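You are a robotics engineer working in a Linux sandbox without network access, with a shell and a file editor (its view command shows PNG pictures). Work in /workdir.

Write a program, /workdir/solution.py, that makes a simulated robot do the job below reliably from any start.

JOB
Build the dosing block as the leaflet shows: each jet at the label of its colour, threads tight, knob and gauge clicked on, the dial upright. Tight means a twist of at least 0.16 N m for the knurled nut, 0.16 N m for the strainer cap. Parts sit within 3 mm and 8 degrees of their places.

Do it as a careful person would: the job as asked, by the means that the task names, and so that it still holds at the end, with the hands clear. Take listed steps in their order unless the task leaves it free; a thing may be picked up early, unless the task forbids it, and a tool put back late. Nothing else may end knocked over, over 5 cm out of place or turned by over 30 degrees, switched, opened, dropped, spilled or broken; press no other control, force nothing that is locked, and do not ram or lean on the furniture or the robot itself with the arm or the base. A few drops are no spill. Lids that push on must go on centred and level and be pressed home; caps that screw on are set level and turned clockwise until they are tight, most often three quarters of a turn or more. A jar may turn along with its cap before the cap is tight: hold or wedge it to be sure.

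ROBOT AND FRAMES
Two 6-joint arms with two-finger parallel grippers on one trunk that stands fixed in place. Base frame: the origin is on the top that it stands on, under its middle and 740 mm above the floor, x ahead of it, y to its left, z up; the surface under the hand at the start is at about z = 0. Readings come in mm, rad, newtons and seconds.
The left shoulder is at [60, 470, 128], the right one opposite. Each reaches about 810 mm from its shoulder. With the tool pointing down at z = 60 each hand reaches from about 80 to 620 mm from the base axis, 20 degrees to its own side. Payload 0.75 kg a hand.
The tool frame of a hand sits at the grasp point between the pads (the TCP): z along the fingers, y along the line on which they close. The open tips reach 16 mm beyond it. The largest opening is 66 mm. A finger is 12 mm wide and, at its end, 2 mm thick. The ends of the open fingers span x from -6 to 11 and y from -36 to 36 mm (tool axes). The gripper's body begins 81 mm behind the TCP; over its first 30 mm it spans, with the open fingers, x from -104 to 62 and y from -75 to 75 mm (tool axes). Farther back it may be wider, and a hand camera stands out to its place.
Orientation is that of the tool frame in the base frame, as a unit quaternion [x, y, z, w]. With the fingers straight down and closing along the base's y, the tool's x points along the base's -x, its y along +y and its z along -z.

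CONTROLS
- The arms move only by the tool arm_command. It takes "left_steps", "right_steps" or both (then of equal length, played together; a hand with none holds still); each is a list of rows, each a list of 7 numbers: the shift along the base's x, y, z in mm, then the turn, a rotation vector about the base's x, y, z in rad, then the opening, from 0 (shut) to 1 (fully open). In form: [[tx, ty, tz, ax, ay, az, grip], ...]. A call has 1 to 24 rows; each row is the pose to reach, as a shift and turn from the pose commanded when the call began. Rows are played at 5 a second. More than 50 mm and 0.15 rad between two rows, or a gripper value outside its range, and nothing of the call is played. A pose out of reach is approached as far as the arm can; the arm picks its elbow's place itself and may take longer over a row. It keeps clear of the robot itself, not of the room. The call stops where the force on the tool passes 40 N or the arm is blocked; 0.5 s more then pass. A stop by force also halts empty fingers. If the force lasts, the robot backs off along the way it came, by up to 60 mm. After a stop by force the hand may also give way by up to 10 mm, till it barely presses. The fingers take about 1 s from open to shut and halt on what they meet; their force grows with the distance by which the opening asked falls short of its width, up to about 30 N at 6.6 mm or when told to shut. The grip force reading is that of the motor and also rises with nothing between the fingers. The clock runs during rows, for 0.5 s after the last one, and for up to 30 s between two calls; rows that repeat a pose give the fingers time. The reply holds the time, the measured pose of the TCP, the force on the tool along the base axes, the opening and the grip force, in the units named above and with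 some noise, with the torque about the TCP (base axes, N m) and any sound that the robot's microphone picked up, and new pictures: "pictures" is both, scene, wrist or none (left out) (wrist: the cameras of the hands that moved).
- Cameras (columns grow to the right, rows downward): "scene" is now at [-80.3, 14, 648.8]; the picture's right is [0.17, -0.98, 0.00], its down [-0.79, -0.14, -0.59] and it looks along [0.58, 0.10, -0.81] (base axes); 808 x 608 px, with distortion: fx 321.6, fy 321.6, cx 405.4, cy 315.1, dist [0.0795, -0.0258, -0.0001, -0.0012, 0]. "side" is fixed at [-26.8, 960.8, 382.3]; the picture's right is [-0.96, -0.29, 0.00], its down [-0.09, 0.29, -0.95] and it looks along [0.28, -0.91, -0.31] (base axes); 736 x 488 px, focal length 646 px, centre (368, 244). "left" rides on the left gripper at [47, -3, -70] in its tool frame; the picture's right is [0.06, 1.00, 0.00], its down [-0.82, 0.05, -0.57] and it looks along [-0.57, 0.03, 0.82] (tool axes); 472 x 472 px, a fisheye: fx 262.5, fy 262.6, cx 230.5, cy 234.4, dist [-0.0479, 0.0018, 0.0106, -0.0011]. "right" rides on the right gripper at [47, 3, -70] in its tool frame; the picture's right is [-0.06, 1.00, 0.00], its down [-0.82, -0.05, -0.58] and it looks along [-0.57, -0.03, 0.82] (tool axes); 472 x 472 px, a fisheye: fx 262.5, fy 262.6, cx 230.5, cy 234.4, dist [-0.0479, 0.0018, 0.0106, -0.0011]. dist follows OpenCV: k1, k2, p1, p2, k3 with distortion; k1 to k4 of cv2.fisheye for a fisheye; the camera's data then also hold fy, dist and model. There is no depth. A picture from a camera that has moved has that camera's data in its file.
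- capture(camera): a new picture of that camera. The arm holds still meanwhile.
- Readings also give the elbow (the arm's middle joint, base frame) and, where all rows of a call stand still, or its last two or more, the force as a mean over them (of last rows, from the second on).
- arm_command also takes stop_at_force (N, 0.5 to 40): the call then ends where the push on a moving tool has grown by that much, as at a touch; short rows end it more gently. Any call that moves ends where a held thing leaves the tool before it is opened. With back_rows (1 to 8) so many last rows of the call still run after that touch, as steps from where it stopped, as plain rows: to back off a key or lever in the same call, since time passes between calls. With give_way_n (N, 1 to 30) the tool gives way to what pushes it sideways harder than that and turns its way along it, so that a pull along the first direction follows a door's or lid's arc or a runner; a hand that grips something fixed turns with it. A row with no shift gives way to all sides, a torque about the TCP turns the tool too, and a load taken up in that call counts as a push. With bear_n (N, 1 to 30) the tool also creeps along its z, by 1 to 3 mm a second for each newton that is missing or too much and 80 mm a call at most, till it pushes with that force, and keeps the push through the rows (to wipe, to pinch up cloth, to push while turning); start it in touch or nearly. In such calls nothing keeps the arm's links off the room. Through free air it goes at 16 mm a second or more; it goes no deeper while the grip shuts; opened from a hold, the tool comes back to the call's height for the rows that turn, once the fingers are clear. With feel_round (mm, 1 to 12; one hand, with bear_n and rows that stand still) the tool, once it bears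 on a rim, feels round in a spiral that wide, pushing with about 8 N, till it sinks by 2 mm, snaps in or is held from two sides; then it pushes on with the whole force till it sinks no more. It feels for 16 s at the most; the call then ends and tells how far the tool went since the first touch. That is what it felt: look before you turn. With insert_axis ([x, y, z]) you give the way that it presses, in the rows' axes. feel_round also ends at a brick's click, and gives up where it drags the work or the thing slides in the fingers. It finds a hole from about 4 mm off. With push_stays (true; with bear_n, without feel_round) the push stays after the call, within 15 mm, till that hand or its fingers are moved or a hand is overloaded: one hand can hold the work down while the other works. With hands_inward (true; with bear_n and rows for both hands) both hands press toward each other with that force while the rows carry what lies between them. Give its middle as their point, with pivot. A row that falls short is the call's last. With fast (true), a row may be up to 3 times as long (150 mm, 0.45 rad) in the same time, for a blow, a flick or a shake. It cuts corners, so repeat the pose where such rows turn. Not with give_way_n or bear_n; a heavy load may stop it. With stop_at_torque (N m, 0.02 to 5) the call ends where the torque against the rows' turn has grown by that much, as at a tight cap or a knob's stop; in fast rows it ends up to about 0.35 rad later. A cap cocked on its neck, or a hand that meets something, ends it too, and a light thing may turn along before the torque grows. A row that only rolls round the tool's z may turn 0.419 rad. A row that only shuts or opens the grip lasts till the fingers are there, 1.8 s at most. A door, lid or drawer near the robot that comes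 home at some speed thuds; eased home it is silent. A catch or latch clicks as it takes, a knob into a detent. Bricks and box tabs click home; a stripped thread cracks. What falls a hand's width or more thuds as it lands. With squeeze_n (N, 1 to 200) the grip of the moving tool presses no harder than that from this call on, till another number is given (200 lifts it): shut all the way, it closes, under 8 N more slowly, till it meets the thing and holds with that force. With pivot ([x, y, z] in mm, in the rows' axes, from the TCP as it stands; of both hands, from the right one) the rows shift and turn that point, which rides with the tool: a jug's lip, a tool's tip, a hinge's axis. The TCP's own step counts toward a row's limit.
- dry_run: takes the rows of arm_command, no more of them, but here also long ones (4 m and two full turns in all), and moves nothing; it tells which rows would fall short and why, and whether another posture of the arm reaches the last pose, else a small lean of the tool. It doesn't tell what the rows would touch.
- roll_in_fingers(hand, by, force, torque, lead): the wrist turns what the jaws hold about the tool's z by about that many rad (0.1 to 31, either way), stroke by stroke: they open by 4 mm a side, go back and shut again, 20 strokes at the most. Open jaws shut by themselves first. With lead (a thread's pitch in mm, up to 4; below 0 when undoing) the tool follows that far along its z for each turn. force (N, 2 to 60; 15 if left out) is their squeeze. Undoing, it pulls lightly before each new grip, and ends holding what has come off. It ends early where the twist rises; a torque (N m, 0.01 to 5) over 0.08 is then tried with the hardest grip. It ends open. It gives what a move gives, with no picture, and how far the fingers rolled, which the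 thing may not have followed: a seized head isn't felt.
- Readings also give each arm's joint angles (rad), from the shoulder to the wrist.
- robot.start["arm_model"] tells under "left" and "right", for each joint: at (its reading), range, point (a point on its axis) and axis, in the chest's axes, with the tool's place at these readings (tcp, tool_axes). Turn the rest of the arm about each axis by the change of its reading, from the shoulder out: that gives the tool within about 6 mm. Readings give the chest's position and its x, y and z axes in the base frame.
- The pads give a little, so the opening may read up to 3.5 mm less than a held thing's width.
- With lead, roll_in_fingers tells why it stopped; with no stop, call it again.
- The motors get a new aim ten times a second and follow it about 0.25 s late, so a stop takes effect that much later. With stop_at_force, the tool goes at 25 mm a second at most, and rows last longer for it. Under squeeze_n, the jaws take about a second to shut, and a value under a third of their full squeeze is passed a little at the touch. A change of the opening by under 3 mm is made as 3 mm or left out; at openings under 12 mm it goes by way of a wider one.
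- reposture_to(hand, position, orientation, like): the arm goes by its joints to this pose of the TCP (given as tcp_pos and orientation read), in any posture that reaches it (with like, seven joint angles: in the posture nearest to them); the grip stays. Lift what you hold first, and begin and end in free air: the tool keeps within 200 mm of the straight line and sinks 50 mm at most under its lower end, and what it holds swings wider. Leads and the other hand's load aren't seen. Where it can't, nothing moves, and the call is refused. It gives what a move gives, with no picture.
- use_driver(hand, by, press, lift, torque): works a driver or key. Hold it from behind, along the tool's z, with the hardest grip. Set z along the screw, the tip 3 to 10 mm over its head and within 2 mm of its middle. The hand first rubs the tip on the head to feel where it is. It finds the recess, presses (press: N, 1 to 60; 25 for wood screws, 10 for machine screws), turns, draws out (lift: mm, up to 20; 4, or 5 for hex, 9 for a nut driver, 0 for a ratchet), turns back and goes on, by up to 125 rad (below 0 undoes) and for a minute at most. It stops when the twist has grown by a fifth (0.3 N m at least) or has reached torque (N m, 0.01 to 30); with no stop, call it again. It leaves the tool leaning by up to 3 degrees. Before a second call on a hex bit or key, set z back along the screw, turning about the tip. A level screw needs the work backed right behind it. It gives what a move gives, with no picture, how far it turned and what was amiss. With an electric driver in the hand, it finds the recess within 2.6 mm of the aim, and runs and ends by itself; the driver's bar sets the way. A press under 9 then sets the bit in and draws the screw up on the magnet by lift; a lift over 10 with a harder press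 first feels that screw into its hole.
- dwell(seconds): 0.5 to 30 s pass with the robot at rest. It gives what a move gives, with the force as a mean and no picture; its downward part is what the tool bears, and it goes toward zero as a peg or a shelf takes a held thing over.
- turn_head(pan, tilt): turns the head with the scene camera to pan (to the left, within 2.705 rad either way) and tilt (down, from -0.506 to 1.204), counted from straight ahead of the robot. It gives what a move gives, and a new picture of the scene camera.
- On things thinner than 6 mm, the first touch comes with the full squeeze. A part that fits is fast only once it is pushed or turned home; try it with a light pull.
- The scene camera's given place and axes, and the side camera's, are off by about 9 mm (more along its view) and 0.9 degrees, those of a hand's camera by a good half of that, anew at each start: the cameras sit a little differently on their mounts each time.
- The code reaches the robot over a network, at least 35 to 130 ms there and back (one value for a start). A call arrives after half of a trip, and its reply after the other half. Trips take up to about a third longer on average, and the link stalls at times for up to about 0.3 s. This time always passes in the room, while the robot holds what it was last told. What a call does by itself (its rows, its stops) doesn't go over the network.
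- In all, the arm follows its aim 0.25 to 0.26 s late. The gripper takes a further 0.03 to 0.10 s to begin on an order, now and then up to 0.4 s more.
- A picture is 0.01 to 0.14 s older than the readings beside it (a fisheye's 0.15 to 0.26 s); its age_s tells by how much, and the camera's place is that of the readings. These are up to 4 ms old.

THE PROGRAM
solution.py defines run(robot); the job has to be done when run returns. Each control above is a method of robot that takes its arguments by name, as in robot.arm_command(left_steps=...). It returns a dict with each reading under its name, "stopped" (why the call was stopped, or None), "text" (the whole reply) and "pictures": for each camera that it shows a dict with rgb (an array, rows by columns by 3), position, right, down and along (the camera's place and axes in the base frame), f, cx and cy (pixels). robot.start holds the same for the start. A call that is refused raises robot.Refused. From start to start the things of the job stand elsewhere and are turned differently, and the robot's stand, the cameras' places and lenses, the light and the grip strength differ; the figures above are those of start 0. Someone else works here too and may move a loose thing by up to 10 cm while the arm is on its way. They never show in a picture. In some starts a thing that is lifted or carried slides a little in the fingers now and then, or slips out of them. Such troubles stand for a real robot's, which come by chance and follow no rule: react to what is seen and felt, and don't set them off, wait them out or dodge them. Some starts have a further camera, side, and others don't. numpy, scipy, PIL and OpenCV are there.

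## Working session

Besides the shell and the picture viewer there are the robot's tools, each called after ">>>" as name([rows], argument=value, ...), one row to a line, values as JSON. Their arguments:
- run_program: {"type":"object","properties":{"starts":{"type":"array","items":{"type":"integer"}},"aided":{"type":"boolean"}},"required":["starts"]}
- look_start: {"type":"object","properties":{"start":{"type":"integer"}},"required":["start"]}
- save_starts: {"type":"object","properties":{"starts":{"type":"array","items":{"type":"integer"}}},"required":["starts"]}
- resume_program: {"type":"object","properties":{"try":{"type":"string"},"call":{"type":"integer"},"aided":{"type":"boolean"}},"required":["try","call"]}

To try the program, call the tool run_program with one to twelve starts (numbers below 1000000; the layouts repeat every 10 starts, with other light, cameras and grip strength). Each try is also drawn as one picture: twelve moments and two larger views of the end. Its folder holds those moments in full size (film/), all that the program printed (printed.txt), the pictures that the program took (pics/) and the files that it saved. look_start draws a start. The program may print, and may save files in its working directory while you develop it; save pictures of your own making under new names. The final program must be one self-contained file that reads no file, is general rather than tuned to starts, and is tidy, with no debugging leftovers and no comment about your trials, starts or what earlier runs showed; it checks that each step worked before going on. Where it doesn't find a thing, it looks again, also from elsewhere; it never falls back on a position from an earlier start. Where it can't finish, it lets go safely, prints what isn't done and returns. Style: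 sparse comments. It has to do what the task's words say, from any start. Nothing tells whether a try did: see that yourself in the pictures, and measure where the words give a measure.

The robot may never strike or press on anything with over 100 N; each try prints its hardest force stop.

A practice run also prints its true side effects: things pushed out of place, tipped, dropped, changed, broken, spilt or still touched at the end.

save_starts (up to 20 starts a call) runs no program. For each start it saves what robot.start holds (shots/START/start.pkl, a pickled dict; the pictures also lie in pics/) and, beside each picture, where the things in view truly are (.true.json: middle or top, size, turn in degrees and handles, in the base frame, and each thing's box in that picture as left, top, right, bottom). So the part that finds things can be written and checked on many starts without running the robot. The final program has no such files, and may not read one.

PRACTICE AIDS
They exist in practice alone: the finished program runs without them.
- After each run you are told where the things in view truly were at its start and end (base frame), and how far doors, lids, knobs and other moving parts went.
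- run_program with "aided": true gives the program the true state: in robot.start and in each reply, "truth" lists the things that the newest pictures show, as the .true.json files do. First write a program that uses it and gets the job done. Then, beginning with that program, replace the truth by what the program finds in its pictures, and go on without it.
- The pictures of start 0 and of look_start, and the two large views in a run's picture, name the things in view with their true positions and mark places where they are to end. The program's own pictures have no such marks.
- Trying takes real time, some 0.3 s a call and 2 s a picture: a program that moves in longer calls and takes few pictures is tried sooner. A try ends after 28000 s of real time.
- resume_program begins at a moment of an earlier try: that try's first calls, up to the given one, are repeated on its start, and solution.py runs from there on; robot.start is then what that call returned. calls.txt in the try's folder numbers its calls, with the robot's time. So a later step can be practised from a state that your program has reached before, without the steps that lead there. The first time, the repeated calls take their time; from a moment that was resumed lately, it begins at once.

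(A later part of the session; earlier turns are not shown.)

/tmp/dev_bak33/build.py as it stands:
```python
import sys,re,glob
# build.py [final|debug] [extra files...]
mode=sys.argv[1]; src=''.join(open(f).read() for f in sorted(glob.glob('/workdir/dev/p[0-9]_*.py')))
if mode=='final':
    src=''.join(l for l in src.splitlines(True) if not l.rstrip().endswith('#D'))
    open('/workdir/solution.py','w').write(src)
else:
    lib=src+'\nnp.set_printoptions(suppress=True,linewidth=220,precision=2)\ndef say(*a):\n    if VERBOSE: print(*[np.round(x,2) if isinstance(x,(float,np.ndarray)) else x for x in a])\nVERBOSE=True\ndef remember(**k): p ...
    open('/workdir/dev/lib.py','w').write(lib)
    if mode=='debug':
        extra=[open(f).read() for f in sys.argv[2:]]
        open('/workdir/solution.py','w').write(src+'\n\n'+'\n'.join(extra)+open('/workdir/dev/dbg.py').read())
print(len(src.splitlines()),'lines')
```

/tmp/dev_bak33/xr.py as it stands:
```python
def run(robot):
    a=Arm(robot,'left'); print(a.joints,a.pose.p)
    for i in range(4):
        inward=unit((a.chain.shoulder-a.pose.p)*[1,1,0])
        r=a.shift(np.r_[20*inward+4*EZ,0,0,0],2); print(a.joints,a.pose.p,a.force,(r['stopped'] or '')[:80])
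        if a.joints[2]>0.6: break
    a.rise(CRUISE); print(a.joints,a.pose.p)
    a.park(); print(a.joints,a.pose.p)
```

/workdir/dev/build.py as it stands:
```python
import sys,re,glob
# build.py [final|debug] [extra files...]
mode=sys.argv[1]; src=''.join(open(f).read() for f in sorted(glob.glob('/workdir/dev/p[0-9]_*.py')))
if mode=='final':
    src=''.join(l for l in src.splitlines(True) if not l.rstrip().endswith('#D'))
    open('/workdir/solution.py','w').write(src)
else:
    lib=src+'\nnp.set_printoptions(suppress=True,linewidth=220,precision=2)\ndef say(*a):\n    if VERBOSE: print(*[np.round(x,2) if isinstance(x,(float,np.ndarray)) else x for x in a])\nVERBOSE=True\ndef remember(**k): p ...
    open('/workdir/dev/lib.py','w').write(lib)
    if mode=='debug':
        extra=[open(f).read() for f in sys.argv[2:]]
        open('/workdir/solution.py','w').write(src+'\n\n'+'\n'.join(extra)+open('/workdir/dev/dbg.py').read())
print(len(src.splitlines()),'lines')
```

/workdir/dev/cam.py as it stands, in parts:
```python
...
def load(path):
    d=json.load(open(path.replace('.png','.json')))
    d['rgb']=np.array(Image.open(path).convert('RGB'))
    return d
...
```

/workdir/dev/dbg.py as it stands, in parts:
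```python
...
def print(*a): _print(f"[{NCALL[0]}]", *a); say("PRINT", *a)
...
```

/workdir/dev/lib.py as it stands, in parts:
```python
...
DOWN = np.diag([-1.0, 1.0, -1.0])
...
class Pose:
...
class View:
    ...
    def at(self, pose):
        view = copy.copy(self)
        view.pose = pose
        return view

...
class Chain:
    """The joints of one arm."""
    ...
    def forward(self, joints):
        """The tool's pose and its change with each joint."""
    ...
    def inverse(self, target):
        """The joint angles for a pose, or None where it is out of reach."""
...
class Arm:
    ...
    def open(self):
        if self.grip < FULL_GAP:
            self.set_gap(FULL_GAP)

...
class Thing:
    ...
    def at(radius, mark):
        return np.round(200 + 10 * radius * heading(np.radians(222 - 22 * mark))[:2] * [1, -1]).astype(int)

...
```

View /tmp/a.png

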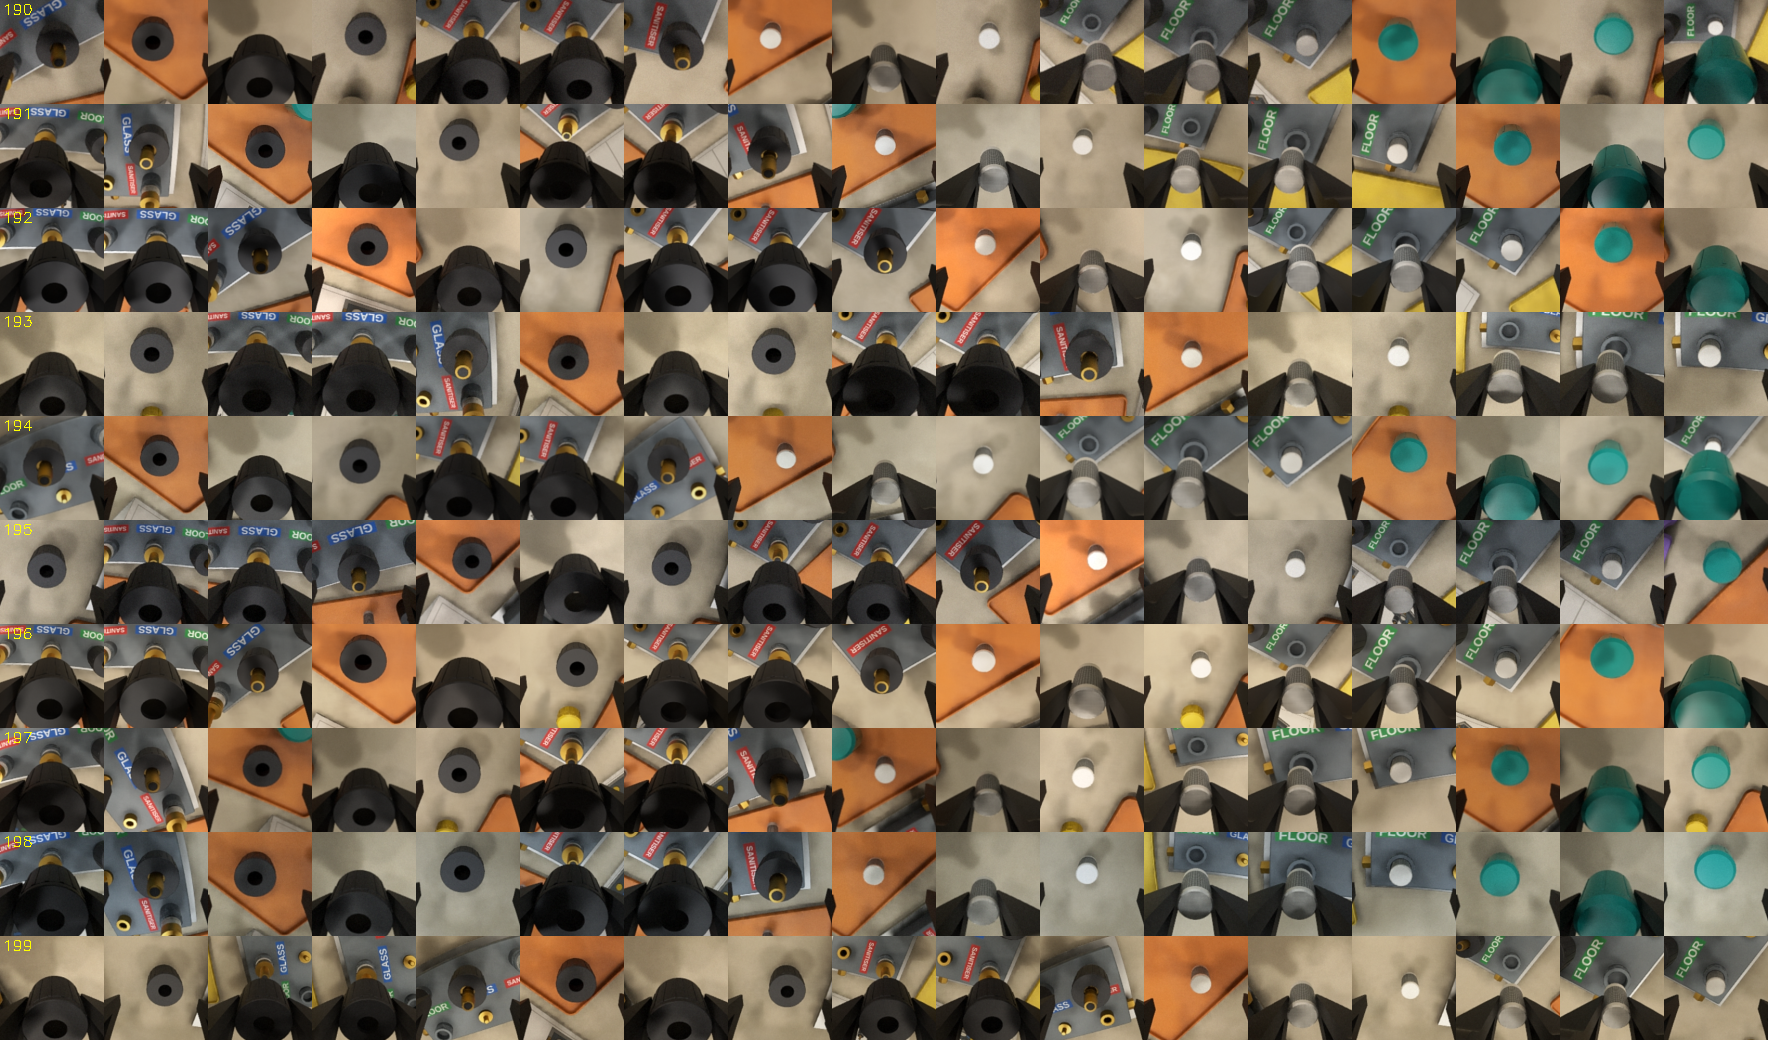

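>>> run_program(starts=[200,201,202,203,204,205,206,207,208,209], aided=false)

```text
start 200: the program ran to its end; ended at 1711 s after 1304 calls; force stops 0; side effects: none; picture: runs/045_start200/film.png
truly, at the start (base frame, mm): dosing block middle [315.0, 106.0, 30.0], turned -166.0 degrees; check valve middle [405.0, 417.0, 17.0], turned -90.0 degrees; green jet middle [330.0, 293.0, 13.0], turned -90.0 degrees; hose tail middle [223.0, 487.0, 22.0], turned 121.0 degrees; check valve middle [405.0, 355.0, 17.0], turned -90.0 degrees; blue jet middle [292.0, 442.0, 13.0], turned 66.0 degrees; hose tail middle [161.0, 328.0, 22.0], turned 124.0 degrees; check valve middle [405.0, 293.0, 17.0], turned -90.0 degrees; red jet middle [318.0, 372.0, 13.0], turned 178.0 degrees; hose tail middle [170.0, 262.0, 22.0], turned 39.0 degrees; mesh strainer middle [330.0, -115.0, 24.0], turned -90.0 degrees; knurled nut middle [405.0, -107.0, 23.0], turned -90.0 degrees; knurled nut middle [405.0, -175.0, 23.0], turned -90.0 degrees; knurled nut middle [405.0, -243.0, 23.0], turned -90.0 degrees; strainer cap middle [337.0, -205.0, 26.0], turned -4.0 degrees; flow knob middle [227.0, -142.0, 15.0], turned 34.0 degrees
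truly, at the end (base frame, mm): dosing block middle [315.0, 106.0, 30.0], turned -167.0 degrees; check valve middle [250.0, 53.0, 59.0], turned 151.0 degrees; green jet middle [396.0, 88.0, 74.0], turned -73.0 degrees; hose tail middle [250.0, 53.0, 94.0], turned 152.0 degrees; check valve middle [324.0, 71.0, 59.0], turned -151.0 degrees; blue jet middle [324.0, 71.0, 74.0], turned 64.0 degrees; hose tail middle [396.0, 88.0, 94.0], turned -163.0 degrees; check valve middle [396.0, 88.0, 59.0], turned -89.0 degrees; red jet middle [250.0, 53.0, 74.0], turned 73.0 degrees; hose tail middle [324.0, 71.0, 94.0], turned 20.0 degrees; mesh strainer middle [380.0, 158.0, 58.0], turned 43.0 degrees; knurled nut middle [251.0, 53.0, 71.0], turned -95.0 degrees; knurled nut middle [324.0, 70.0, 71.0], turned -47.0 degrees; knurled nut middle [397.0, 88.0, 71.0], turned 24.0 degrees; strainer cap middle [380.0, 158.0, 64.0], turned 137.0 degrees; flow knob middle [307.0, 141.0, 49.0], turned -133.0 degrees

start 201: the program ran to its end; ended at 1789 s after 1306 calls; force stops 0; side effects: none; picture: runs/045_start201/film.png
truly, at the start (base frame, mm): dosing block middle [376.0, 101.0, 30.0], turned -95.0 degrees; check valve middle [405.0, 417.0, 17.0], turned -90.0 degrees; green jet middle [330.0, 293.0, 13.0], turned -90.0 degrees; hose tail middle [237.0, 403.0, 26.0], turned -178.0 degrees; check valve middle [405.0, 355.0, 17.0], turned -90.0 degrees; blue jet middle [305.0, 441.0, 13.0], turned -155.0 degrees; hose tail middle [283.0, 337.0, 26.0], turned 102.0 degrees; check valve middle [405.0, 293.0, 17.0], turned -90.0 degrees; red jet middle [282.0, 381.0, 13.0], turned 159.0 degrees; hose tail middle [225.0, 318.0, 26.0], turned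 86.0 degrees; mesh strainer middle [330.0, -115.0, 24.0], turned -90.0 degrees; knurled nut middle [405.0, -107.0, 23.0], turned -90.0 degrees; knurled nut middle [405.0, -175.0, 23.0], turned -90.0 degrees; knurled nut middle [405.0, -243.0, 23.0], turned -90.0 degrees; strainer cap middle [339.0, -180.0, 26.0], turned -19.0 degrees; flow knob middle [185.0, -113.0, 11.0], turned 101.0 degrees
truly, at the end (base frame, mm): dosing block middle [376.0, 101.0, 30.0], turned -95.0 degrees; check valve middle [405.0, 23.0, 59.0], turned -155.0 degrees; green jet middle [418.0, 172.0, 74.0], turned -81.0 degrees; hose tail middle [411.0, 99.0, 94.0], turned -170.0 degrees; check valve middle [418.0, 172.0, 59.0], turned -35.0 degrees; blue jet middle [411.0, 98.0, 74.0], turned -102.0 degrees; hose tail middle [404.0, 23.0, 94.0], turned 66.0 degrees; check valve middle [411.0, 98.0, 59.0], turned -66.0 degrees; red jet middle [405.0, 23.0, 74.0], turned 154.0 degrees; hose tail middle [418.0, 172.0, 94.0], turned 169.0 degrees; mesh strainer middle [347.0, 178.0, 58.0], turned 100.0 degrees; knurled nut middle [412.0, 98.0, 71.0], turned -12.0 degrees; knurled nut middle [406.0, 23.0, 71.0], turned -39.0 degrees; knurled nut middle [418.0, 173.0, 71.0], turned 35.0 degrees; strainer cap middle [346.0, 179.0, 64.0], turned -109.0 degrees; flow knob middle [340.0, 104.0, 49.0], turned 96.0 degrees

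start 202: the program ran to its end; ended at 1860 s after 1363 calls; force stops 0; side effects: none; picture: runs/045_start202/film.png
truly, at the start (base frame, mm): dosing block middle [307.0, 100.0, 30.0], turned -163.0 degrees; check valve middle [405.0, 417.0, 17.0], turned -90.0 degrees; green jet middle [330.0, 293.0, 13.0], turned -90.0 degrees; hose tail middle [300.0, 398.0, 26.0], turned -173.0 degrees; check valve middle [405.0, 355.0, 17.0], turned -90.0 degrees; blue jet middle [276.0, 487.0, 9.0], turned -107.0 degrees; hose tail middle [182.0, 244.0, 22.0], turned -142.0 degrees; check valve middle [405.0, 293.0, 17.0], turned -90.0 degrees; red jet middle [330.0, 355.0, 13.0], turned -90.0 degrees; hose tail middle [167.0, 348.0, 22.0], turned 13.0 degrees; mesh strainer middle [330.0, -115.0, 24.0], turned -90.0 degrees; knurled nut middle [405.0, -107.0, 23.0], turned -90.0 degrees; knurled nut middle [405.0, -175.0, 23.0], turned -90.0 degrees; knurled nut middle [405.0, -243.0, 23.0], turned -90.0 degrees; strainer cap middle [322.0, -202.0, 26.0], turned -104.0 degrees; flow knob middle [259.0, -155.0, 15.0], turned 25.0 degrees
truly, at the end (base frame, mm): dosing block middle [307.0, 100.0, 30.0], turned -163.0 degrees; check valve middle [389.0, 88.0, 59.0], turned -100.0 degrees; green jet middle [389.0, 87.0, 74.0], turned -77.0 degrees; hose tail middle [246.0, 45.0, 94.0], turned 83.0 degrees; check valve middle [317.0, 66.0, 59.0], turned -148.0 degrees; blue jet middle [317.0, 66.0, 74.0], turned 179.0 degrees; hose tail middle [317.0, 66.0, 94.0], turned -126.0 degrees; check valve middle [246.0, 44.0, 59.0], turned 163.0 degrees; red jet middle [246.0, 44.0, 74.0], turned 166.0 degrees; hose tail middle [389.0, 87.0,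 94.0], turned -165.0 degrees; mesh strainer middle [368.0, 156.0, 58.0], turned 92.0 degrees; knurled nut middle [389.0, 87.0, 71.0], turned 27.0 degrees; knurled nut middle [317.0, 65.0, 71.0], turned -129.0 degrees; knurled nut middle [246.0, 43.0, 71.0], turned -65.0 degrees; strainer cap middle [368.0, 156.0, 64.0], turned 39.0 degrees; flow knob middle [296.0, 134.0, 49.0], turned -140.0 degrees

start 203: the program ran to its end; ended at 1667 s after 1265 calls; force stops 0; side effects: none; picture: runs/045_start203/film.png
truly, at the start (base frame, mm): dosing block middle [357.0, 150.0, 30.0], turned -85.0 degrees; check valve middle [405.0, 467.0, 17.0], turned -90.0 degrees; green jet middle [330.0, 343.0, 13.0], turned -90.0 degrees; hose tail middle [278.0, 457.0, 26.0], turned 103.0 degrees; check valve middle [405.0, 405.0, 17.0], turned -90.0 degrees; blue jet middle [330.0, 467.0, 13.0], turned -90.0 degrees; hose tail middle [176.0, 299.0, 22.0], turned 102.0 degrees; check valve middle [405.0, 343.0, 17.0], turned -90.0 degrees; red jet middle [327.0, 426.0, 13.0], turned -134.0 degrees; hose tail middle [287.0, 356.0, 26.0], turned 25.0 degrees; mesh strainer middle [330.0, -65.0, 24.0], turned -90.0 degrees; knurled nut middle [405.0, -57.0, 23.0], turned -90.0 degrees; knurled nut middle [405.0, -125.0, 23.0], turned -90.0 degrees; knurled nut middle [405.0, -193.0, 23.0], turned -90.0 degrees; strainer cap middle [345.0, -254.0, 22.0], turned 130.0 degrees; flow knob middle [173.0, -22.0, 11.0], turned 9.0 degrees
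truly, at the end (base frame, mm): dosing block middle [357.0, 150.0, 30.0], turned -85.0 degrees; check valve middle [393.0, 153.0, 59.0], turned -101.0 degrees; green jet middle [386.0, 228.0, 74.0], turned -10.0 degrees; hose tail middle [400.0, 79.0, 94.0], turned 47.0 degrees; check valve middle [400.0, 79.0, 59.0], turned -131.0 degrees; blue jet middle [393.0, 153.0, 74.0], turned -101.0 degrees; hose tail middle [386.0, 228.0, 94.0], turned -148.0 degrees; check valve middle [386.0, 228.0, 59.0], turned -24.0 degrees; red jet middle [400.0, 80.0, 74.0], turned 140.0 degrees; hose tail middle [393.0, 153.0, 94.0], turned 60.0 degrees; mesh strainer middle [315.0, 221.0, 58.0], turned 95.0 degrees; knurled nut middle [400.0, 79.0, 71.0], turned -32.0 degrees; knurled nut middle [393.0, 154.0, 71.0], turned 11.0 degrees; knurled nut middle [386.0, 228.0, 71.0], turned 44.0 degrees; strainer cap middle [314.0, 222.0, 64.0], turned 82.0 degrees; flow knob middle [321.0, 147.0, 49.0], turned -91.0 degrees

start 204: the program ran to its end; ended at 1838 s after 1304 calls; force stops 0; side effects: none; picture: runs/045_start204/film.png
truly, at the start (base frame, mm): dosing block middle [281.0, 112.0, 30.0], turned -3.0 degrees; check valve middle [405.0, 417.0, 17.0], turned -90.0 degrees; green jet middle [330.0, 293.0, 13.0], turned -90.0 degrees; hose tail middle [240.0, 398.0, 26.0], turned -37.0 degrees; check valve middle [405.0, 355.0, 17.0], turned -90.0 degrees; blue jet middle [316.0, 421.0, 13.0], turned -38.0 degrees; hose tail middle [171.0, 253.0, 22.0], turned 124.0 degrees; check valve middle [405.0, 293.0, 17.0], turned -90.0 degrees; red jet middle [299.0, 330.0, 13.0], turned -50.0 degrees; hose tail middle [180.0, 347.0, 22.0], turned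 78.0 degrees; mesh strainer middle [330.0, -115.0, 24.0], turned -90.0 degrees; knurled nut middle [405.0, -107.0, 23.0], turned -90.0 degrees; knurled nut middle [405.0, -175.0, 23.0], turned -90.0 degrees; knurled nut middle [405.0, -243.0, 23.0], turned -90.0 degrees; strainer cap middle [345.0, -226.0, 26.0], turned -172.0 degrees; flow knob middle [233.0, -164.0, 15.0], turned -93.0 degrees
truly, at the end (base frame, mm): dosing block middle [281.0, 113.0, 30.0], turned -4.0 degrees; check valve middle [284.0, 148.0, 59.0], turned 7.0 degrees; green jet middle [209.0, 153.0, 74.0], turned 116.0 degrees; hose tail middle [358.0, 143.0, 94.0], turned 5.0 degrees; check valve middle [208.0, 154.0, 59.0], turned 86.0 degrees; blue jet middle [283.0, 148.0, 74.0], turned 62.0 degrees; hose tail middle [209.0, 153.0, 94.0], turned -10.0 degrees; check valve middle [358.0, 143.0, 59.0], turned -34.0 degrees; red jet middle [358.0, 144.0, 74.0], turned 2.0 degrees; hose tail middle [283.0, 148.0, 94.0], turned -121.0 degrees; mesh strainer middle [204.0, 82.0, 58.0], turned -153.0 degrees; knurled nut middle [283.0, 149.0, 71.0], turned 41.0 degrees; knurled nut middle [358.0, 144.0, 71.0], turned 8.0 degrees; knurled nut middle [209.0, 154.0, 71.0], turned -131.0 degrees; strainer cap middle [204.0, 82.0, 64.0], turned 135.0 degrees; flow knob middle [279.0, 77.0, 49.0], turned -171.0 degrees

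start 205: the program ran to its end; ended at 1887 s after 1335 calls; force stops 0; side effects: none; picture: runs/045_start205/film.png
truly, at the start (base frame, mm): dosing block middle [331.0, 98.0, 30.0], turned -173.0 degrees; check valve middle [404.0, 466.0, 17.0], turned -90.0 degrees; green jet middle [328.0, 343.0, 13.0], turned -90.0 degrees; hose tail middle [254.0, 482.0, 26.0], turned 21.0 degrees; check valve middle [404.0, 404.0, 17.0], turned -91.0 degrees; blue jet middle [330.0, 486.0, 13.0], turned -172.0 degrees; hose tail middle [165.0, 349.0, 22.0], turned 52.0 degrees; check valve middle [403.0, 342.0, 17.0], turned -91.0 degrees; red jet middle [292.0, 398.0, 13.0], turned 37.0 degrees; hose tail middle [248.0, 400.0, 26.0], turned -24.0 degrees; mesh strainer middle [330.0, -65.0, 24.0], turned -90.0 degrees; knurled nut middle [405.0, -57.0, 23.0], turned -90.0 degrees; knurled nut middle [405.0, -125.0, 23.0], turned -90.0 degrees; knurled nut middle [405.0, -193.0, 23.0], turned -90.0 degrees; strainer cap middle [289.0, -262.0, 22.0], turned 105.0 degrees; flow knob middle [175.0, -97.0, 11.0], turned 57.0 degrees
truly, at the end (base frame, mm): dosing block middle [331.0, 98.0, 30.0], turned -173.0 degrees; check valve middle [335.0, 63.0, 59.0], turned -173.0 degrees; green jet middle [409.0, 72.0, 74.0], turned -92.0 degrees; hose tail middle [335.0, 63.0, 94.0], turned -76.0 degrees; check valve middle [261.0, 54.0, 59.0], turned 158.0 degrees; blue jet middle [335.0, 63.0, 74.0], turned -108.0 degrees; hose tail middle [409.0, 72.0, 94.0], turned -121.0 degrees; check valve middle [409.0, 72.0, 59.0], turned -98.0 degrees; red jet middle [261.0, 54.0, 74.0], turned -89.0 degrees; hose tail middle [261.0, 54.0, 94.0], turned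 -136.0 degrees; mesh strainer middle [401.0, 143.0, 58.0], turned 37.0 degrees; knurled nut middle [261.0, 54.0, 71.0], turned -117.0 degrees; knurled nut middle [335.0, 63.0, 71.0], turned -44.0 degrees; knurled nut middle [409.0, 72.0, 71.0], turned 8.0 degrees; strainer cap middle [401.0, 143.0, 64.0], turned -132.0 degrees; flow knob middle [326.0, 134.0, 49.0], turned -116.0 degrees

start 206: the program ran to its end; ended at 1755 s after 1321 calls; force stops 0; side effects: none; picture: runs/045_start206/film.png
truly, at the start (base frame, mm): dosing block middle [273.0, 91.0, 30.0], turned 177.0 degrees; check valve middle [405.0, 417.0, 17.0], turned -90.0 degrees; green jet middle [330.0, 293.0, 13.0], turned -90.0 degrees; hose tail middle [271.0, 383.0, 26.0], turned -166.0 degrees; check valve middle [405.0, 355.0, 17.0], turned -90.0 degrees; blue jet middle [277.0, 481.0, 9.0], turned 145.0 degrees; hose tail middle [180.0, 309.0, 22.0], turned -112.0 degrees; check valve middle [405.0, 293.0, 17.0], turned -90.0 degrees; red jet middle [310.0, 356.0, 13.0], turned 167.0 degrees; hose tail middle [232.0, 292.0, 26.0], turned -143.0 degrees; mesh strainer middle [330.0, -115.0, 24.0], turned -90.0 degrees; knurled nut middle [405.0, -107.0, 23.0], turned -90.0 degrees; knurled nut middle [405.0, -175.0, 23.0], turned -90.0 degrees; knurled nut middle [405.0, -243.0, 23.0], turned -90.0 degrees; strainer cap middle [330.0, -225.0, 26.0], turned -90.0 degrees; flow knob middle [163.0, -161.0, 11.0], turned 164.0 degrees
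truly, at the end (base frame, mm): dosing block middle [273.0, 91.0, 30.0], turned 177.0 degrees; check valve middle [196.0, 59.0, 59.0], turned 146.0 degrees; green jet middle [345.0, 50.0, 74.0], turned -91.0 degrees; hose tail middle [271.0, 56.0, 94.0], turned 116.0 degrees; check valve middle [271.0, 55.0, 59.0], turned -167.0 degrees; blue jet middle [271.0, 55.0, 74.0], turned -56.0 degrees; hose tail middle [196.0, 59.0, 94.0], turned 140.0 degrees; check valve middle [345.0, 51.0, 59.0], turned -91.0 degrees; red jet middle [196.0, 59.0, 74.0], turned 56.0 degrees; hose tail middle [345.0, 51.0, 94.0], turned -130.0 degrees; mesh strainer middle [350.0, 122.0, 58.0], turned 13.0 degrees; knurled nut middle [271.0, 55.0, 71.0], turned -39.0 degrees; knurled nut middle [196.0, 59.0, 71.0], turned -95.0 degrees; knurled nut middle [346.0, 51.0, 71.0], turned 48.0 degrees; strainer cap middle [350.0, 123.0, 64.0], turned 52.0 degrees; flow knob middle [275.0, 127.0, 49.0], turned -4.0 degrees
attempt 1: the fingers did not close cleanly on the blue jet

start 207: the program ran to its end; ended at 1946 s after 1386 calls; force stops 0; side effects: none; picture: runs/045_start207/film.png
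truly, at the start (base frame, mm): dosing block middle [335.0, 78.0, 30.0], turned -86.0 degrees; check valve middle [405.0, 417.0, 17.0], turned -90.0 degrees; green jet middle [330.0, 293.0, 13.0], turned -90.0 degrees; hose tail middle [322.0, 489.0, 22.0], turned 171.0 degrees; check valve middle [405.0, 355.0, 17.0], turned -90.0 degrees; blue jet middle [285.0, 484.0, 9.0], turned -1.0 degrees; hose tail middle [189.0, 317.0, 22.0], turned 14.0 degrees; check valve middle [405.0, 293.0, 17.0], turned -90.0 degrees; red jet middle [304.0, 353.0, 13.0], turned 73.0 degrees; hose tail middle [255.0, 293.0, 26.0], turned -90.0 degrees; mesh strainer middle [330.0, -115.0, 24.0], turned -90.0 degrees; knurled nut middle [405.0, -107.0, 23.0], turned -90.0 degrees; knurled nut middle [405.0, -175.0, 23.0], turned -90.0 degrees; knurled nut middle [405.0, -243.0, 23.0], turned -90.0 degrees; strainer cap middle [348.0, -169.0, 26.0], turned -170.0 degrees; flow knob middle [160.0, -157.0, 11.0], turned -144.0 degrees
truly, at the end (base frame, mm): dosing block middle [335.0, 78.0, 30.0], turned -86.0 degrees; check valve middle [366.0, 155.0, 59.0], turned -13.0 degrees; green jet middle [366.0, 155.0, 74.0], turned 5.0 degrees; hose tail middle [377.0, 5.0, 94.0], turned 115.0 degrees; check valve middle [377.0, 6.0, 59.0], turned -135.0 degrees; blue jet middle [371.0, 80.0, 74.0], turned -146.0 degrees; hose tail middle [366.0, 155.0, 94.0], turned 122.0 degrees; check valve middle [371.0, 81.0, 59.0], turned -55.0 degrees; red jet middle [377.0, 6.0, 74.0], turned 41.0 degrees; hose tail middle [371.0, 80.0, 94.0], turned -41.0 degrees; mesh strainer middle [294.0, 150.0, 58.0], turned 166.0 degrees; knurled nut middle [371.0, 81.0, 71.0], turned 14.0 degrees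; knurled nut middle [377.0, 6.0, 71.0], turned -2.0 degrees; knurled nut middle [365.0, 155.0, 71.0], turned 56.0 degrees; strainer cap middle [294.0, 150.0, 64.0], turned 97.0 degrees; flow knob middle [300.0, 75.0, 49.0], turned 122.0 degrees

start 208: the program ran to its end; ended at 3 s after 1 calls; force stops 0; side effects: none; picture: runs/045_start208/film.png
truly, at the start (base frame, mm): dosing block middle [346.0, 94.0, 30.0], turned -94.0 degrees; check valve middle [405.0, 417.0, 17.0], turned -90.0 degrees; green jet middle [330.0, 293.0, 13.0], turned -90.0 degrees; hose tail middle [226.0, 473.0, 22.0], turned 104.0 degrees; check valve middle [405.0, 355.0, 17.0], turned -90.0 degrees; blue jet middle [282.0, 494.0, 9.0], turned 56.0 degrees; hose tail middle [165.0, 293.0, 22.0], turned -27.0 degrees; check valve middle [405.0, 293.0, 17.0], turned -90.0 degrees; red jet middle [277.0, 402.0, 13.0], turned -84.0 degrees; hose tail middle [192.0, 343.0, 22.0], turned 73.0 degrees; mesh strainer middle [330.0, -115.0, 24.0], turned -90.0 degrees; knurled nut middle [405.0, -107.0, 23.0], turned -90.0 degrees; knurled nut middle [405.0, -175.0, 23.0], turned -90.0 degrees; knurled nut middle [405.0, -243.0, 23.0], turned -90.0 degrees; strainer cap middle [93.0, -224.0, 22.0], turned 78.0 degrees; flow knob middle [179.0, -109.0, 11.0], turned 154.0 degrees
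truly, at the end (base frame, mm): dosing block middle [346.0, 94.0, 30.0], turned -94.0 degrees; check valve middle [405.0, 417.0, 17.0], turned -90.0 degrees; green jet middle [330.0, 293.0, 13.0], turned -90.0 degrees; hose tail middle [226.0, 473.0, 22.0], turned 104.0 degrees; check valve middle [405.0, 355.0, 17.0], turned -90.0 degrees; blue jet middle [282.0, 494.0, 9.0], turned 56.0 degrees; hose tail middle [165.0, 293.0, 22.0], turned -27.0 degrees; check valve middle [405.0, 293.0, 17.0], turned -90.0 degrees; red jet middle [277.0, 402.0, 13.0], turned -84.0 degrees; hose tail middle [192.0, 343.0, 22.0], turned 73.0 degrees; mesh strainer middle [330.0, -115.0, 24.0], turned -90.0 degrees; knurled nut middle [405.0, -107.0, 23.0], turned -90.0 degrees; knurled nut middle [405.0, -175.0, 23.0], turned -90.0 degrees; knurled nut middle [405.0, -243.0, 23.0], turned -90.0 degrees; strainer cap middle [93.0, -224.0, 22.0], turned 78.0 degrees; flow knob middle [179.0, -109.0, 11.0], turned 154.0 degrees
attempt 1: the right arm cannot reach there
not done: check valve, check valve, check valve, green jet, blue jet, red jet, hose tail, hose tail, hose tail, knurled nut, knurled nut, knurled nut, mesh strainer, strainer cap, gauge, flow knob
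attempt 1: the right arm cannot reach there
the hands could not be withdrawn

start 209: the program ran to its end; ended at 1751 s after 1294 calls; force stops 0; side effects: none; picture: runs/045_start209/film.png
truly, at the start (base frame, mm): dosing block middle [301.0, 109.0, 30.0], turned 6.0 degrees; check valve middle [405.0, 417.0, 17.0], turned -90.0 degrees; green jet middle [330.0, 293.0, 13.0], turned -90.0 degrees; hose tail middle [190.0, 461.0, 22.0], turned -71.0 degrees; check valve middle [405.0, 355.0, 17.0], turned -90.0 degrees; blue jet middle [319.0, 450.0, 13.0], turned 54.0 degrees; hose tail middle [173.0, 352.0, 22.0], turned -101.0 degrees; check valve middle [405.0, 293.0, 17.0], turned -90.0 degrees; red jet middle [330.0, 355.0, 13.0], turned -90.0 degrees; hose tail middle [162.0, 304.0, 22.0], turned 169.0 degrees; mesh strainer middle [330.0, -115.0, 24.0], turned -90.0 degrees; knurled nut middle [405.0, -107.0, 23.0], turned -90.0 degrees; knurled nut middle [405.0, -175.0, 23.0], turned -90.0 degrees; knurled nut middle [405.0, -243.0, 23.0], turned -90.0 degrees; strainer cap middle [110.0, -205.0, 22.0], turned 110.0 degrees; flow knob middle [151.0, -101.0, 11.0], turned 87.0 degrees
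truly, at the end (base frame, mm): dosing block middle [301.0, 109.0, 30.0], turned 6.0 degrees; check valve middle [223.0, 137.0, 59.0], turned 82.0 degrees; green jet middle [223.0, 136.0, 74.0], turned 109.0 degrees; hose tail middle [297.0, 144.0, 94.0], turned 7.0 degrees; check valve middle [297.0, 144.0, 59.0], turned 28.0 degrees; blue jet middle [297.0, 144.0, 74.0], turned -87.0 degrees; hose tail middle [224.0, 136.0, 94.0], turned -34.0 degrees; check valve middle [372.0, 152.0, 59.0], turned -38.0 degrees; red jet middle [372.0, 152.0, 74.0], turned -24.0 degrees; hose tail middle [372.0, 152.0, 94.0], turned -109.0 degrees; mesh strainer middle [231.0, 65.0, 58.0], turned -99.0 degrees; knurled nut middle [297.0, 145.0, 71.0], turned 166.0 degrees; knurled nut middle [372.0, 153.0, 71.0], turned 4.0 degrees; knurled nut middle [223.0, 137.0, 71.0], turned -179.0 degrees; strainer cap middle [230.0, 65.0, 64.0], turned 20.0 degrees; flow knob middle [305.0, 73.0, 49.0], turned 78.0 degrees
```

>>> save_starts(starts=[208])

```text
shots/208: start.pkl, pics/000_scene.true.json, pics/000_right.true.json, pics/000_left.true.json, pics/000_side.true.json
```

```bash
cd /workdir; cat runs/045_start208/calls.txt; ls runs/045_start208 runs/045_start208/pics; ls shots | tr '\n' ' '
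```

```text
1 2.6 s arm_command
runs/045_start208:
calls.txt
film
film.png
pics
printed.txt
solution.py

runs/045_start208/pics:
000_left.json
000_left.png
000_right.json
000_right.png
000_scene.json
000_scene.png
000_side.json
000_side.png
0 1 10 1001 1002 1004 1006 1007 1011 1012 1014 1016 1017 1021 1022 1024 1026 1027 1031 1036 1037 1041 1046 11 12 13 14 15 16 17 18 19 2 208 3 4 5 6 7 8 9 
```

```bash
cd /workdir/dev; python build.py lib; python - <<'E'
import pickle,glob,numpy as np
np.set_printoptions(suppress=True,precision=2,linewidth=200)
for s in sorted(glob.glob('/workdir/shots/*'),key=lambda s:int(s.split('/')[-1])):
    d=pickle.load(open(s+'/start.pkl','rb'))
    print(s.split('/')[-1].rjust(4),*[ (np.array(d[k+'_tcp_pos']).round().astype(int),np.array(d[k+'_joint angles'])[[0,1,3,4,5,6]]) .__repr__().replace('array','') for k in ('left','right')])
d=pickle.load(open('/workdir/shots/208/start.pkl','rb'))
print(d['right_orientation'],d['left_orientation'],d['arm_model']['right'])
E
```

```text
1928 lines
   0 (([350, 477, 291]), ([-0.02, -0.2 ,  1.58, -0.  ,  1.77, -0.02])) (([ 396, -469,  204]), ([ 0.  , -0.07,  1.73,  0.  ,  1.49,  0.  ]))
   1 (([362, 398, 294]), ([ 0.23, -0.13,  1.5 ,  0.  ,  1.79,  0.23])) (([289, -11, 222]), ([1.11, 0.66, 0.59, 0.  , 1.91, 1.1 ]))
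   2 (([313, 278, 306]), ([ 0.65, -0.1 ,  1.43,  0.  ,  1.83,  0.65])) (([288, -20, 223]), ([1.1 , 0.61, 0.69, 0.  , 1.86, 1.1 ]))
   3 (([333, 472, 251]), ([-0.01, -0.27,  1.78,  0.  ,  1.65, -0.01])) (([ 395, -469,  203]), ([ 0.  , -0.07,  1.73,  0.  ,  1.49, -0.  ]))
   4 (([289, 357, 261]), ([ 0.46, -0.33,  1.8 , -0.  ,  1.68,  0.46])) (([289, -12, 222]), ([1.11, 0.66, 0.59, 0.  , 1.91, 1.1 ]))
   5 (([355, 395, 277]), ([ 0.25, -0.16,  1.59, -0.  ,  1.73,  0.25])) (([ 395, -470,  203]), ([ 0.  , -0.07,  1.73, -0.  ,  1.49, -0.  ]))
   6 (([284, 308, 304]), ([ 0.63, -0.24,  1.57,  0.  ,  1.82,  0.63])) (([289,   2, 222]), ([1.12, 0.81, 0.32, 0.  , 2.03, 1.11]))
   7 (([300, 372, 292]), ([ 0.39, -0.3 ,  1.67,  0.  ,  1.78,  0.38])) (([289,  -4, 221]), ([1.11, 0.71, 0.5 , 0.  , 1.94, 1.11]))
   8 (([402, 416, 287]), ([ 0.16, -0.02,  1.39,  0.  ,  1.78,  0.15])) (([ 396, -470,  204]), ([ 0.  , -0.07,  1.73,  0.  ,  1.49, -0.  ]))
   9 (([323, 372, 311]), ([ 0.36, -0.22,  1.53, -0.  ,  1.84,  0.36])) (([ 395, -471,  203]), ([-0.  , -0.07,  1.73, -0.  ,  1.49, -0.  ]))
  10 (([340, 390, 256]), ([ 0.28, -0.21,  1.71, -0.  ,  1.66,  0.28])) (([ 396, -469,  204]), ([ 0.  , -0.07,  1.73,  0.  ,  1.49,  0.  ]))
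  11 (([328, 419, 342]), ([ 0.19, -0.21,  1.41,  0.  ,  1.95,  0.19])) (([288, -16, 222]), ([1.1 , 0.63, 0.65, 0.  , 1.88, 1.1 ]))
  12 (([370, 467, 316]), ([ 0.01, -0.12,  1.41,  0.  ,  1.86,  0.01])) (([ 396, -471,  204]), ([-0.  , -0.07,  1.73, -0.  ,  1.49, -0.01]))
  13 (([272, 396, 324]), ([ 0.34, -0.38,  1.63,  0.  ,  1.91,  0.34])) (([ 396, -470,  203]), ([ 0.  , -0.07,  1.73,  0.  ,  1.49, -0.  ]))
  14 (([336, 470, 265]), ([ 0.  , -0.26,  1.73, -0.  ,  1.69,  0.  ])) (([289,  -8, 222]), ([1.11, 0.69, 0.55, 0.  , 1.93, 1.11]))
  15 (([334, 470, 250]), ([ 0.  , -0.27,  1.79, -0.  ,  1.64,  0.  ])) (([ 395, -470,  203]), ([ 0.  , -0.07,  1.73, -0.  ,  1.49, -0.  ]))
  16 (([299, 330, 326]), ([ 0.53, -0.21,  1.48,  0.  ,  1.9 ,  0.53])) (([288,   4, 221]), ([1.12, 0.83, 0.28, 0.  , 2.05, 1.12]))
  17 (([350, 396, 258]), ([ 0.25, -0.19,  1.68,  0.  ,  1.67,  0.25])) (([ 396, -471,  204]), ([-0.  , -0.07,  1.73, -0.  ,  1.49, -0.01]))
  18 (([278, 374, 274]), ([ 0.41, -0.38,  1.8 ,  0.  ,  1.73,  0.41])) (([ 396, -469,  204]), ([ 0.  , -0.07,  1.73,  0.  ,  1.49, -0.  ]))
  19 (([290, 386, 259]), ([ 0.35, -0.36,  1.84, -0.  ,  1.68,  0.35])) (([ 395, -471,  203]), ([-0.  , -0.07,  1.73, -0.  ,  1.49, -0.  ]))
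 208 (([266, 374, 343]), ([ 0.43, -0.36,  1.54,  0.  ,  1.97,  0.43])) (([290,   6, 211]), ([1.12, 0.89, 0.19, 0.  , 2.1 , 1.12]))
1001 (([377, 400, 245]), ([ 0.22, -0.11,  1.64,  0.  ,  1.62,  0.22])) (([288, -16, 222]), ([1.1 , 0.63, 0.65, 0.  , 1.88, 1.1 ]))
1002 (([370, 464, 287]), ([ 0.02, -0.14,  1.53,  0.  ,  1.77,  0.02])) (([289,  -4, 222]), ([1.11, 0.72, 0.48, 0.  , 1.96, 1.11]))
1004 (([349, 388, 258]), ([ 0.28, -0.18,  1.68, -0.  ,  1.66,  0.27])) (([ 396, -471,  204]), ([-0.  , -0.07,  1.73, -0.  ,  1.49,  0.  ]))
1006 (([293, 358, 287]), ([ 0.45, -0.31,  1.7 ,  0.  ,  1.77,  0.45])) (([ 396, -471,  204]), ([-0.  , -0.07,  1.73, -0.  ,  1.49, -0.  ]))
1007 (([302, 289, 307]), ([ 0.64, -0.15,  1.48,  0.  ,  1.83,  0.64])) (([ 396, -471,  204]), ([ 0.  , -0.07,  1.73, -0.  ,  1.49, -0.  ]))
1011 (([271, 319, 354]), ([ 0.62, -0.24,  1.4 ,  0.  ,  2.  ,  0.62])) (([ 396, -471,  204]), ([-0.  , -0.07,  1.73, -0.  ,  1.49, -0.  ]))
1012 (([304, 367, 298]), ([ 0.4 , -0.28,  1.63,  0.  ,  1.8 ,  0.39])) (([288, -21, 222]), ([1.1 , 0.6 , 0.7 , 0.  , 1.85, 1.1 ]))
1014 (([292, 374, 339]), ([ 0.39, -0.29,  1.5 ,  0.  ,  1.94,  0.39])) (([ 396, -471,  204]), ([-0.  , -0.07,  1.73, -0.  ,  1.49,  0.  ]))
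1016 (([290, 302, 336]), ([ 0.63, -0.18,  1.41,  0.  ,  1.93,  0.63])) (([ 396, -471,  204]), ([-0.  , -0.07,  1.73, -0.  ,  1.49, -0.  ]))
1017 (([362, 330, 288]), ([ 0.43, -0.06,  1.45,  0.  ,  1.77,  0.43])) (([288, -19, 221]), ([1.1 , 0.6 , 0.7 , 0.  , 1.86, 1.1 ]))
1021 (([360, 458, 254]), ([ 0.04, -0.18,  1.69,  0.  ,  1.65,  0.04])) (([ 396, -471,  204]), ([ 0.  , -0.07,  1.73, -0.  ,  1.49, -0.  ]))
1022 (([319, 342, 312]), ([ 0.46, -0.19,  1.5 ,  0.  ,  1.85,  0.46])) (([288, -15, 223]), ([1.1 , 0.64, 0.64, 0.  , 1.89, 1.1 ]))
1024 (([277, 390, 304]), ([ 0.35, -0.38,  1.7 , -0.  ,  1.84,  0.35])) (([ 396, -471,  204]), ([-0.  , -0.07,  1.73, -0.  ,  1.49,  0.  ]))
1026 (([303, 288, 318]), ([ 0.64, -0.14,  1.42,  0.  ,  1.87,  0.64])) (([289,  -9, 222]), ([1.11, 0.68, 0.56, 0.  , 1.92, 1.11]))
1027 (([288, 353, 345]), ([ 0.47, -0.26,  1.45,  0.  ,  1.97,  0.47])) (([289, -11, 221]), ([1.11, 0.66, 0.59, 0.  , 1.9 , 1.1 ]))
1031 (([350, 348, 270]), ([ 0.4 , -0.13,  1.58,  0.  ,  1.71,  0.4 ])) (([290,   4, 225]), ([1.12, 0.83, 0.25, 0.  , 2.06, 1.11]))
1036 (([314, 389, 262]), ([ 0.31, -0.29,  1.76, -0.  ,  1.68,  0.31])) (([ 396, -471,  204]), ([-0.  , -0.07,  1.73, -0.  ,  1.49, -0.  ]))
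1037 (([301, 290, 340]), ([ 0.64, -0.12,  1.33,  0.  ,  1.95,  0.64])) (([ 396, -471,  204]), ([ 0.  , -0.07,  1.73, -0.  ,  1.49, -0.  ]))
1041 (([294, 341, 254]), ([ 0.5 , -0.29,  1.79,  0.  ,  1.65,  0.5 ])) (([289,   2, 224]), ([1.12, 0.8 , 0.33, 0.  , 2.03, 1.11]))
1046 (([296, 296, 340]), ([ 0.64, -0.15,  1.35,  0.  ,  1.95,  0.63])) (([289,  -4, 222]), ([1.11, 0.72, 0.49, 0.  , 1.95, 1.11]))
[-0.001, 1.0, -0.016, -0.008] [0.001, 1.0, 0.002, -0.005] {'at': [1.1205, 0.89361, 0.0, 0.18797, 0.00105, 2.09631, 1.11823], 'range': [[-3.05433, 3.05433], [-1.81514, 1.22173], [0.0, 0.0], [0.03491, 3.10669], [-3.05433, 3.05433], [-1.8326, 2.19911], [-3.05433, 3.05433]], 'point': [[60.0, -470.0, -48.0], [60.0, -470.0, 0.0], [60.0, -470.0, 0.0], [178.0, -225.9, 141.6], [254.9, -67.0, 235.6], [293.3, 12.5, 282.6], [291.5, 9.1, 177.9]], 'axis': [[0.0, 0.0, 1.0], [-0.9003, 0.4353, 0.0], [0.0, 0.0, 0.0], [-0.9003, 0.4353, 0.0], [0.3842, 0.7947, 0.47], [-0.9005, 0.4348, 0.001], [-0.0167, -0.0322, -0.9993]], 'slides': [False, False, False, False, False, False, False], 'tcp': [290.0, 6.0, 83.0], 'tool_axes': [[-0.9999, -0.0017, 0.0159], [-0.0022, 0.9995, -0.0322], [-0.0159, -0.0322, -0.9994]]}
```

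View /workdir/runs/045_start208/pics/000_scene.png

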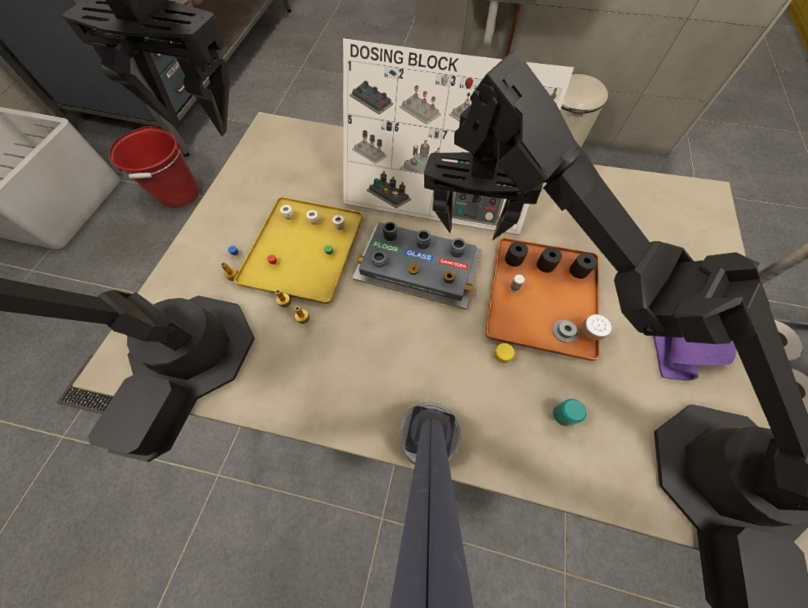

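```bash
cd /workdir/dev; python - <<'E'
from lib import *
import pickle
d=pickle.load(open('/workdir/shots/208/start.pkl','rb'))
c=Chain(d,'right')
for e in (0.04,0.1,0.15,0.19,0.2,0.22,0.25,0.3,0.4):
    j=c.at.copy(); j[2]=e
    print(e, round(np.linalg.det(c.forward(j)[1])/1e6,3))
print(c.inverse(Pose([320,-470,230],DOWN)))
print(c.range)
E
grep -n "reposture" *.py | head
```

```text
0.04 6.315
0.1 3.973
0.15 1.933
0.19 0.252
0.2 -0.174
0.22 -1.032
0.25 -2.334
0.3 -4.536
0.4 -9.003
None
[[-3.05  3.05]
 [-1.82  1.22]
 [ 0.03  3.11]
 [-1.7   1.7 ]
 [-1.83  2.2 ]
 [-3.05  3.05]]
```

```bash
cd /workdir/dev; cat dbg.py; cat xs.py; cat xr.py
```

```text
# ---- debugging
import pickle, time, traceback, zlib
np.set_printoptions(suppress=True, linewidth=220, precision=2)
LOG = []
NCALL = [0]
def say(*a):
    if isinstance(a[0], str) and len(a[0]) - len(a[0].lstrip()) > globals().get("LOUD", 0): return
    with open("say.txt", "a") as f: _print(f"[{NCALL[0]}]", *[np.round(x, 2) if isinstance(x, (float, np.ndarray)) else x for x in a], file=f)
import builtins; _print = builtins.print
def print(*a): _print(f"[{NCALL[0]}]", *a); say("PRINT", *a)
class Spy:
    def __init__(s, robot): s._r = robot; s.start = robot.start; s.Refused = robot.Refused; s.keep("start", {}, robot.start)
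    def keep(s, name, k, r):
        r2 = dict(r); r2["pictures"] = {n: dict(p, rgb=cv2.imencode(".png", p["rgb"])[1]) for n, p in (r.get("pictures") or {}).items()}
        LOG.append(dict(r2, call=name, args=k, n=NCALL[0]))
    def __getattr__(s, name):
        def f(**k):
            r = getattr(s._r, name)(**k); NCALL[0] += 1; s.keep(name, k, r)
            if r.get("stopped"): say("STOPPED", r["stopped"])
            if "out of reach" in r.get("text", ""): say("SHORT")
            return r
        return f
def remember(**k): LOG[-1].update({n: copy.deepcopy(v) for n, v in k.items()})
def plain(x):
    if isinstance(x, Pose): return ("Pose", x.p, x.R)
    if isinstance(x, dict): return {k: plain(v) for k, v in x.items()}
    if isinstance(x, (list, tuple)): return [plain(v) for v in x]
    return x
_look = Arm.look
def look(self):
    v = _look(self); remember(side=self.side, cam=v.pose, tool=self.pose, mount=self.mount, gain=self.gain, errors=self.errors); return v
Arm.look = look
class Freezer(pickle.Pickler):
    def persistent_id(s, o):
        if isinstance(o, type) and o.__module__ == Pose.__module__: return ("class", o.__name__)
        if isinstance(o, Kind): return ("kind", o.name)
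        if isinstance(o, Step): return ("step", [x is o for x in s.job.steps].index(True), s.job.block.colours)
        if isinstance(o, Spy): return ("robot",)
        if isinstance(o, dict) and "text" in o and "pictures" in o: return ("reply",)
class Thawer(pickle.Unpickler):
    def persistent_load(s, p):
        if p[0] == "class": return globals()[p[1]]
        if p[0] == "kind": return [k for k in KINDS if k.name == p[1]][0]
        if p[0] == "step":
            s.steps = s.steps or plan(p[2]); return s.steps[p[1]]
        return s.robot if p[0] == "robot" else s.robot.start
def checkpoint(job):
    if not globals().get("SAVE"): return
    with open(f"state_{NCALL[0]}.pkl", "wb") as f:
        p = Freezer(f); p.job = job; p.dump(job)
    say("checkpoint", len(job.bench.done))
def restore(robot, path):
    t = Thawer(open(path, "rb")); t.robot, t.steps = robot, None; job = t.load(); job.steps = t.steps or plan(job.block.colours)
    NCALL[0] = int(path.split("_")[-1][:-4]); return job
_run = run
def run(robot):
    t = time.time()
    try: _run(Spy(robot))
    except Exception: print(traceback.format_exc())
    pickle.dump(plain(LOG), open("log.pkl", "wb")); print("calls", NCALL[0], "real", round(time.time() - t), "cpu", round(time.process_time()), "sim", LOG[-1].get("time_s"))
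SAVE=True
LOUD=1
SAVE=False
LOUD=1
def run(robot):
    job=restore(robot,"/workdir/runs/041_start65/state_628.pkl")
    job.bench.misses.clear()
    step=[s for s in job.steps if 'red' in s.kind.name][0]; hand=job.fitter_for(step)
    job.persist(lambda a:job.fetch(hand,step),6); print('GOT',hand.gap); hand.put_down(hand)
```

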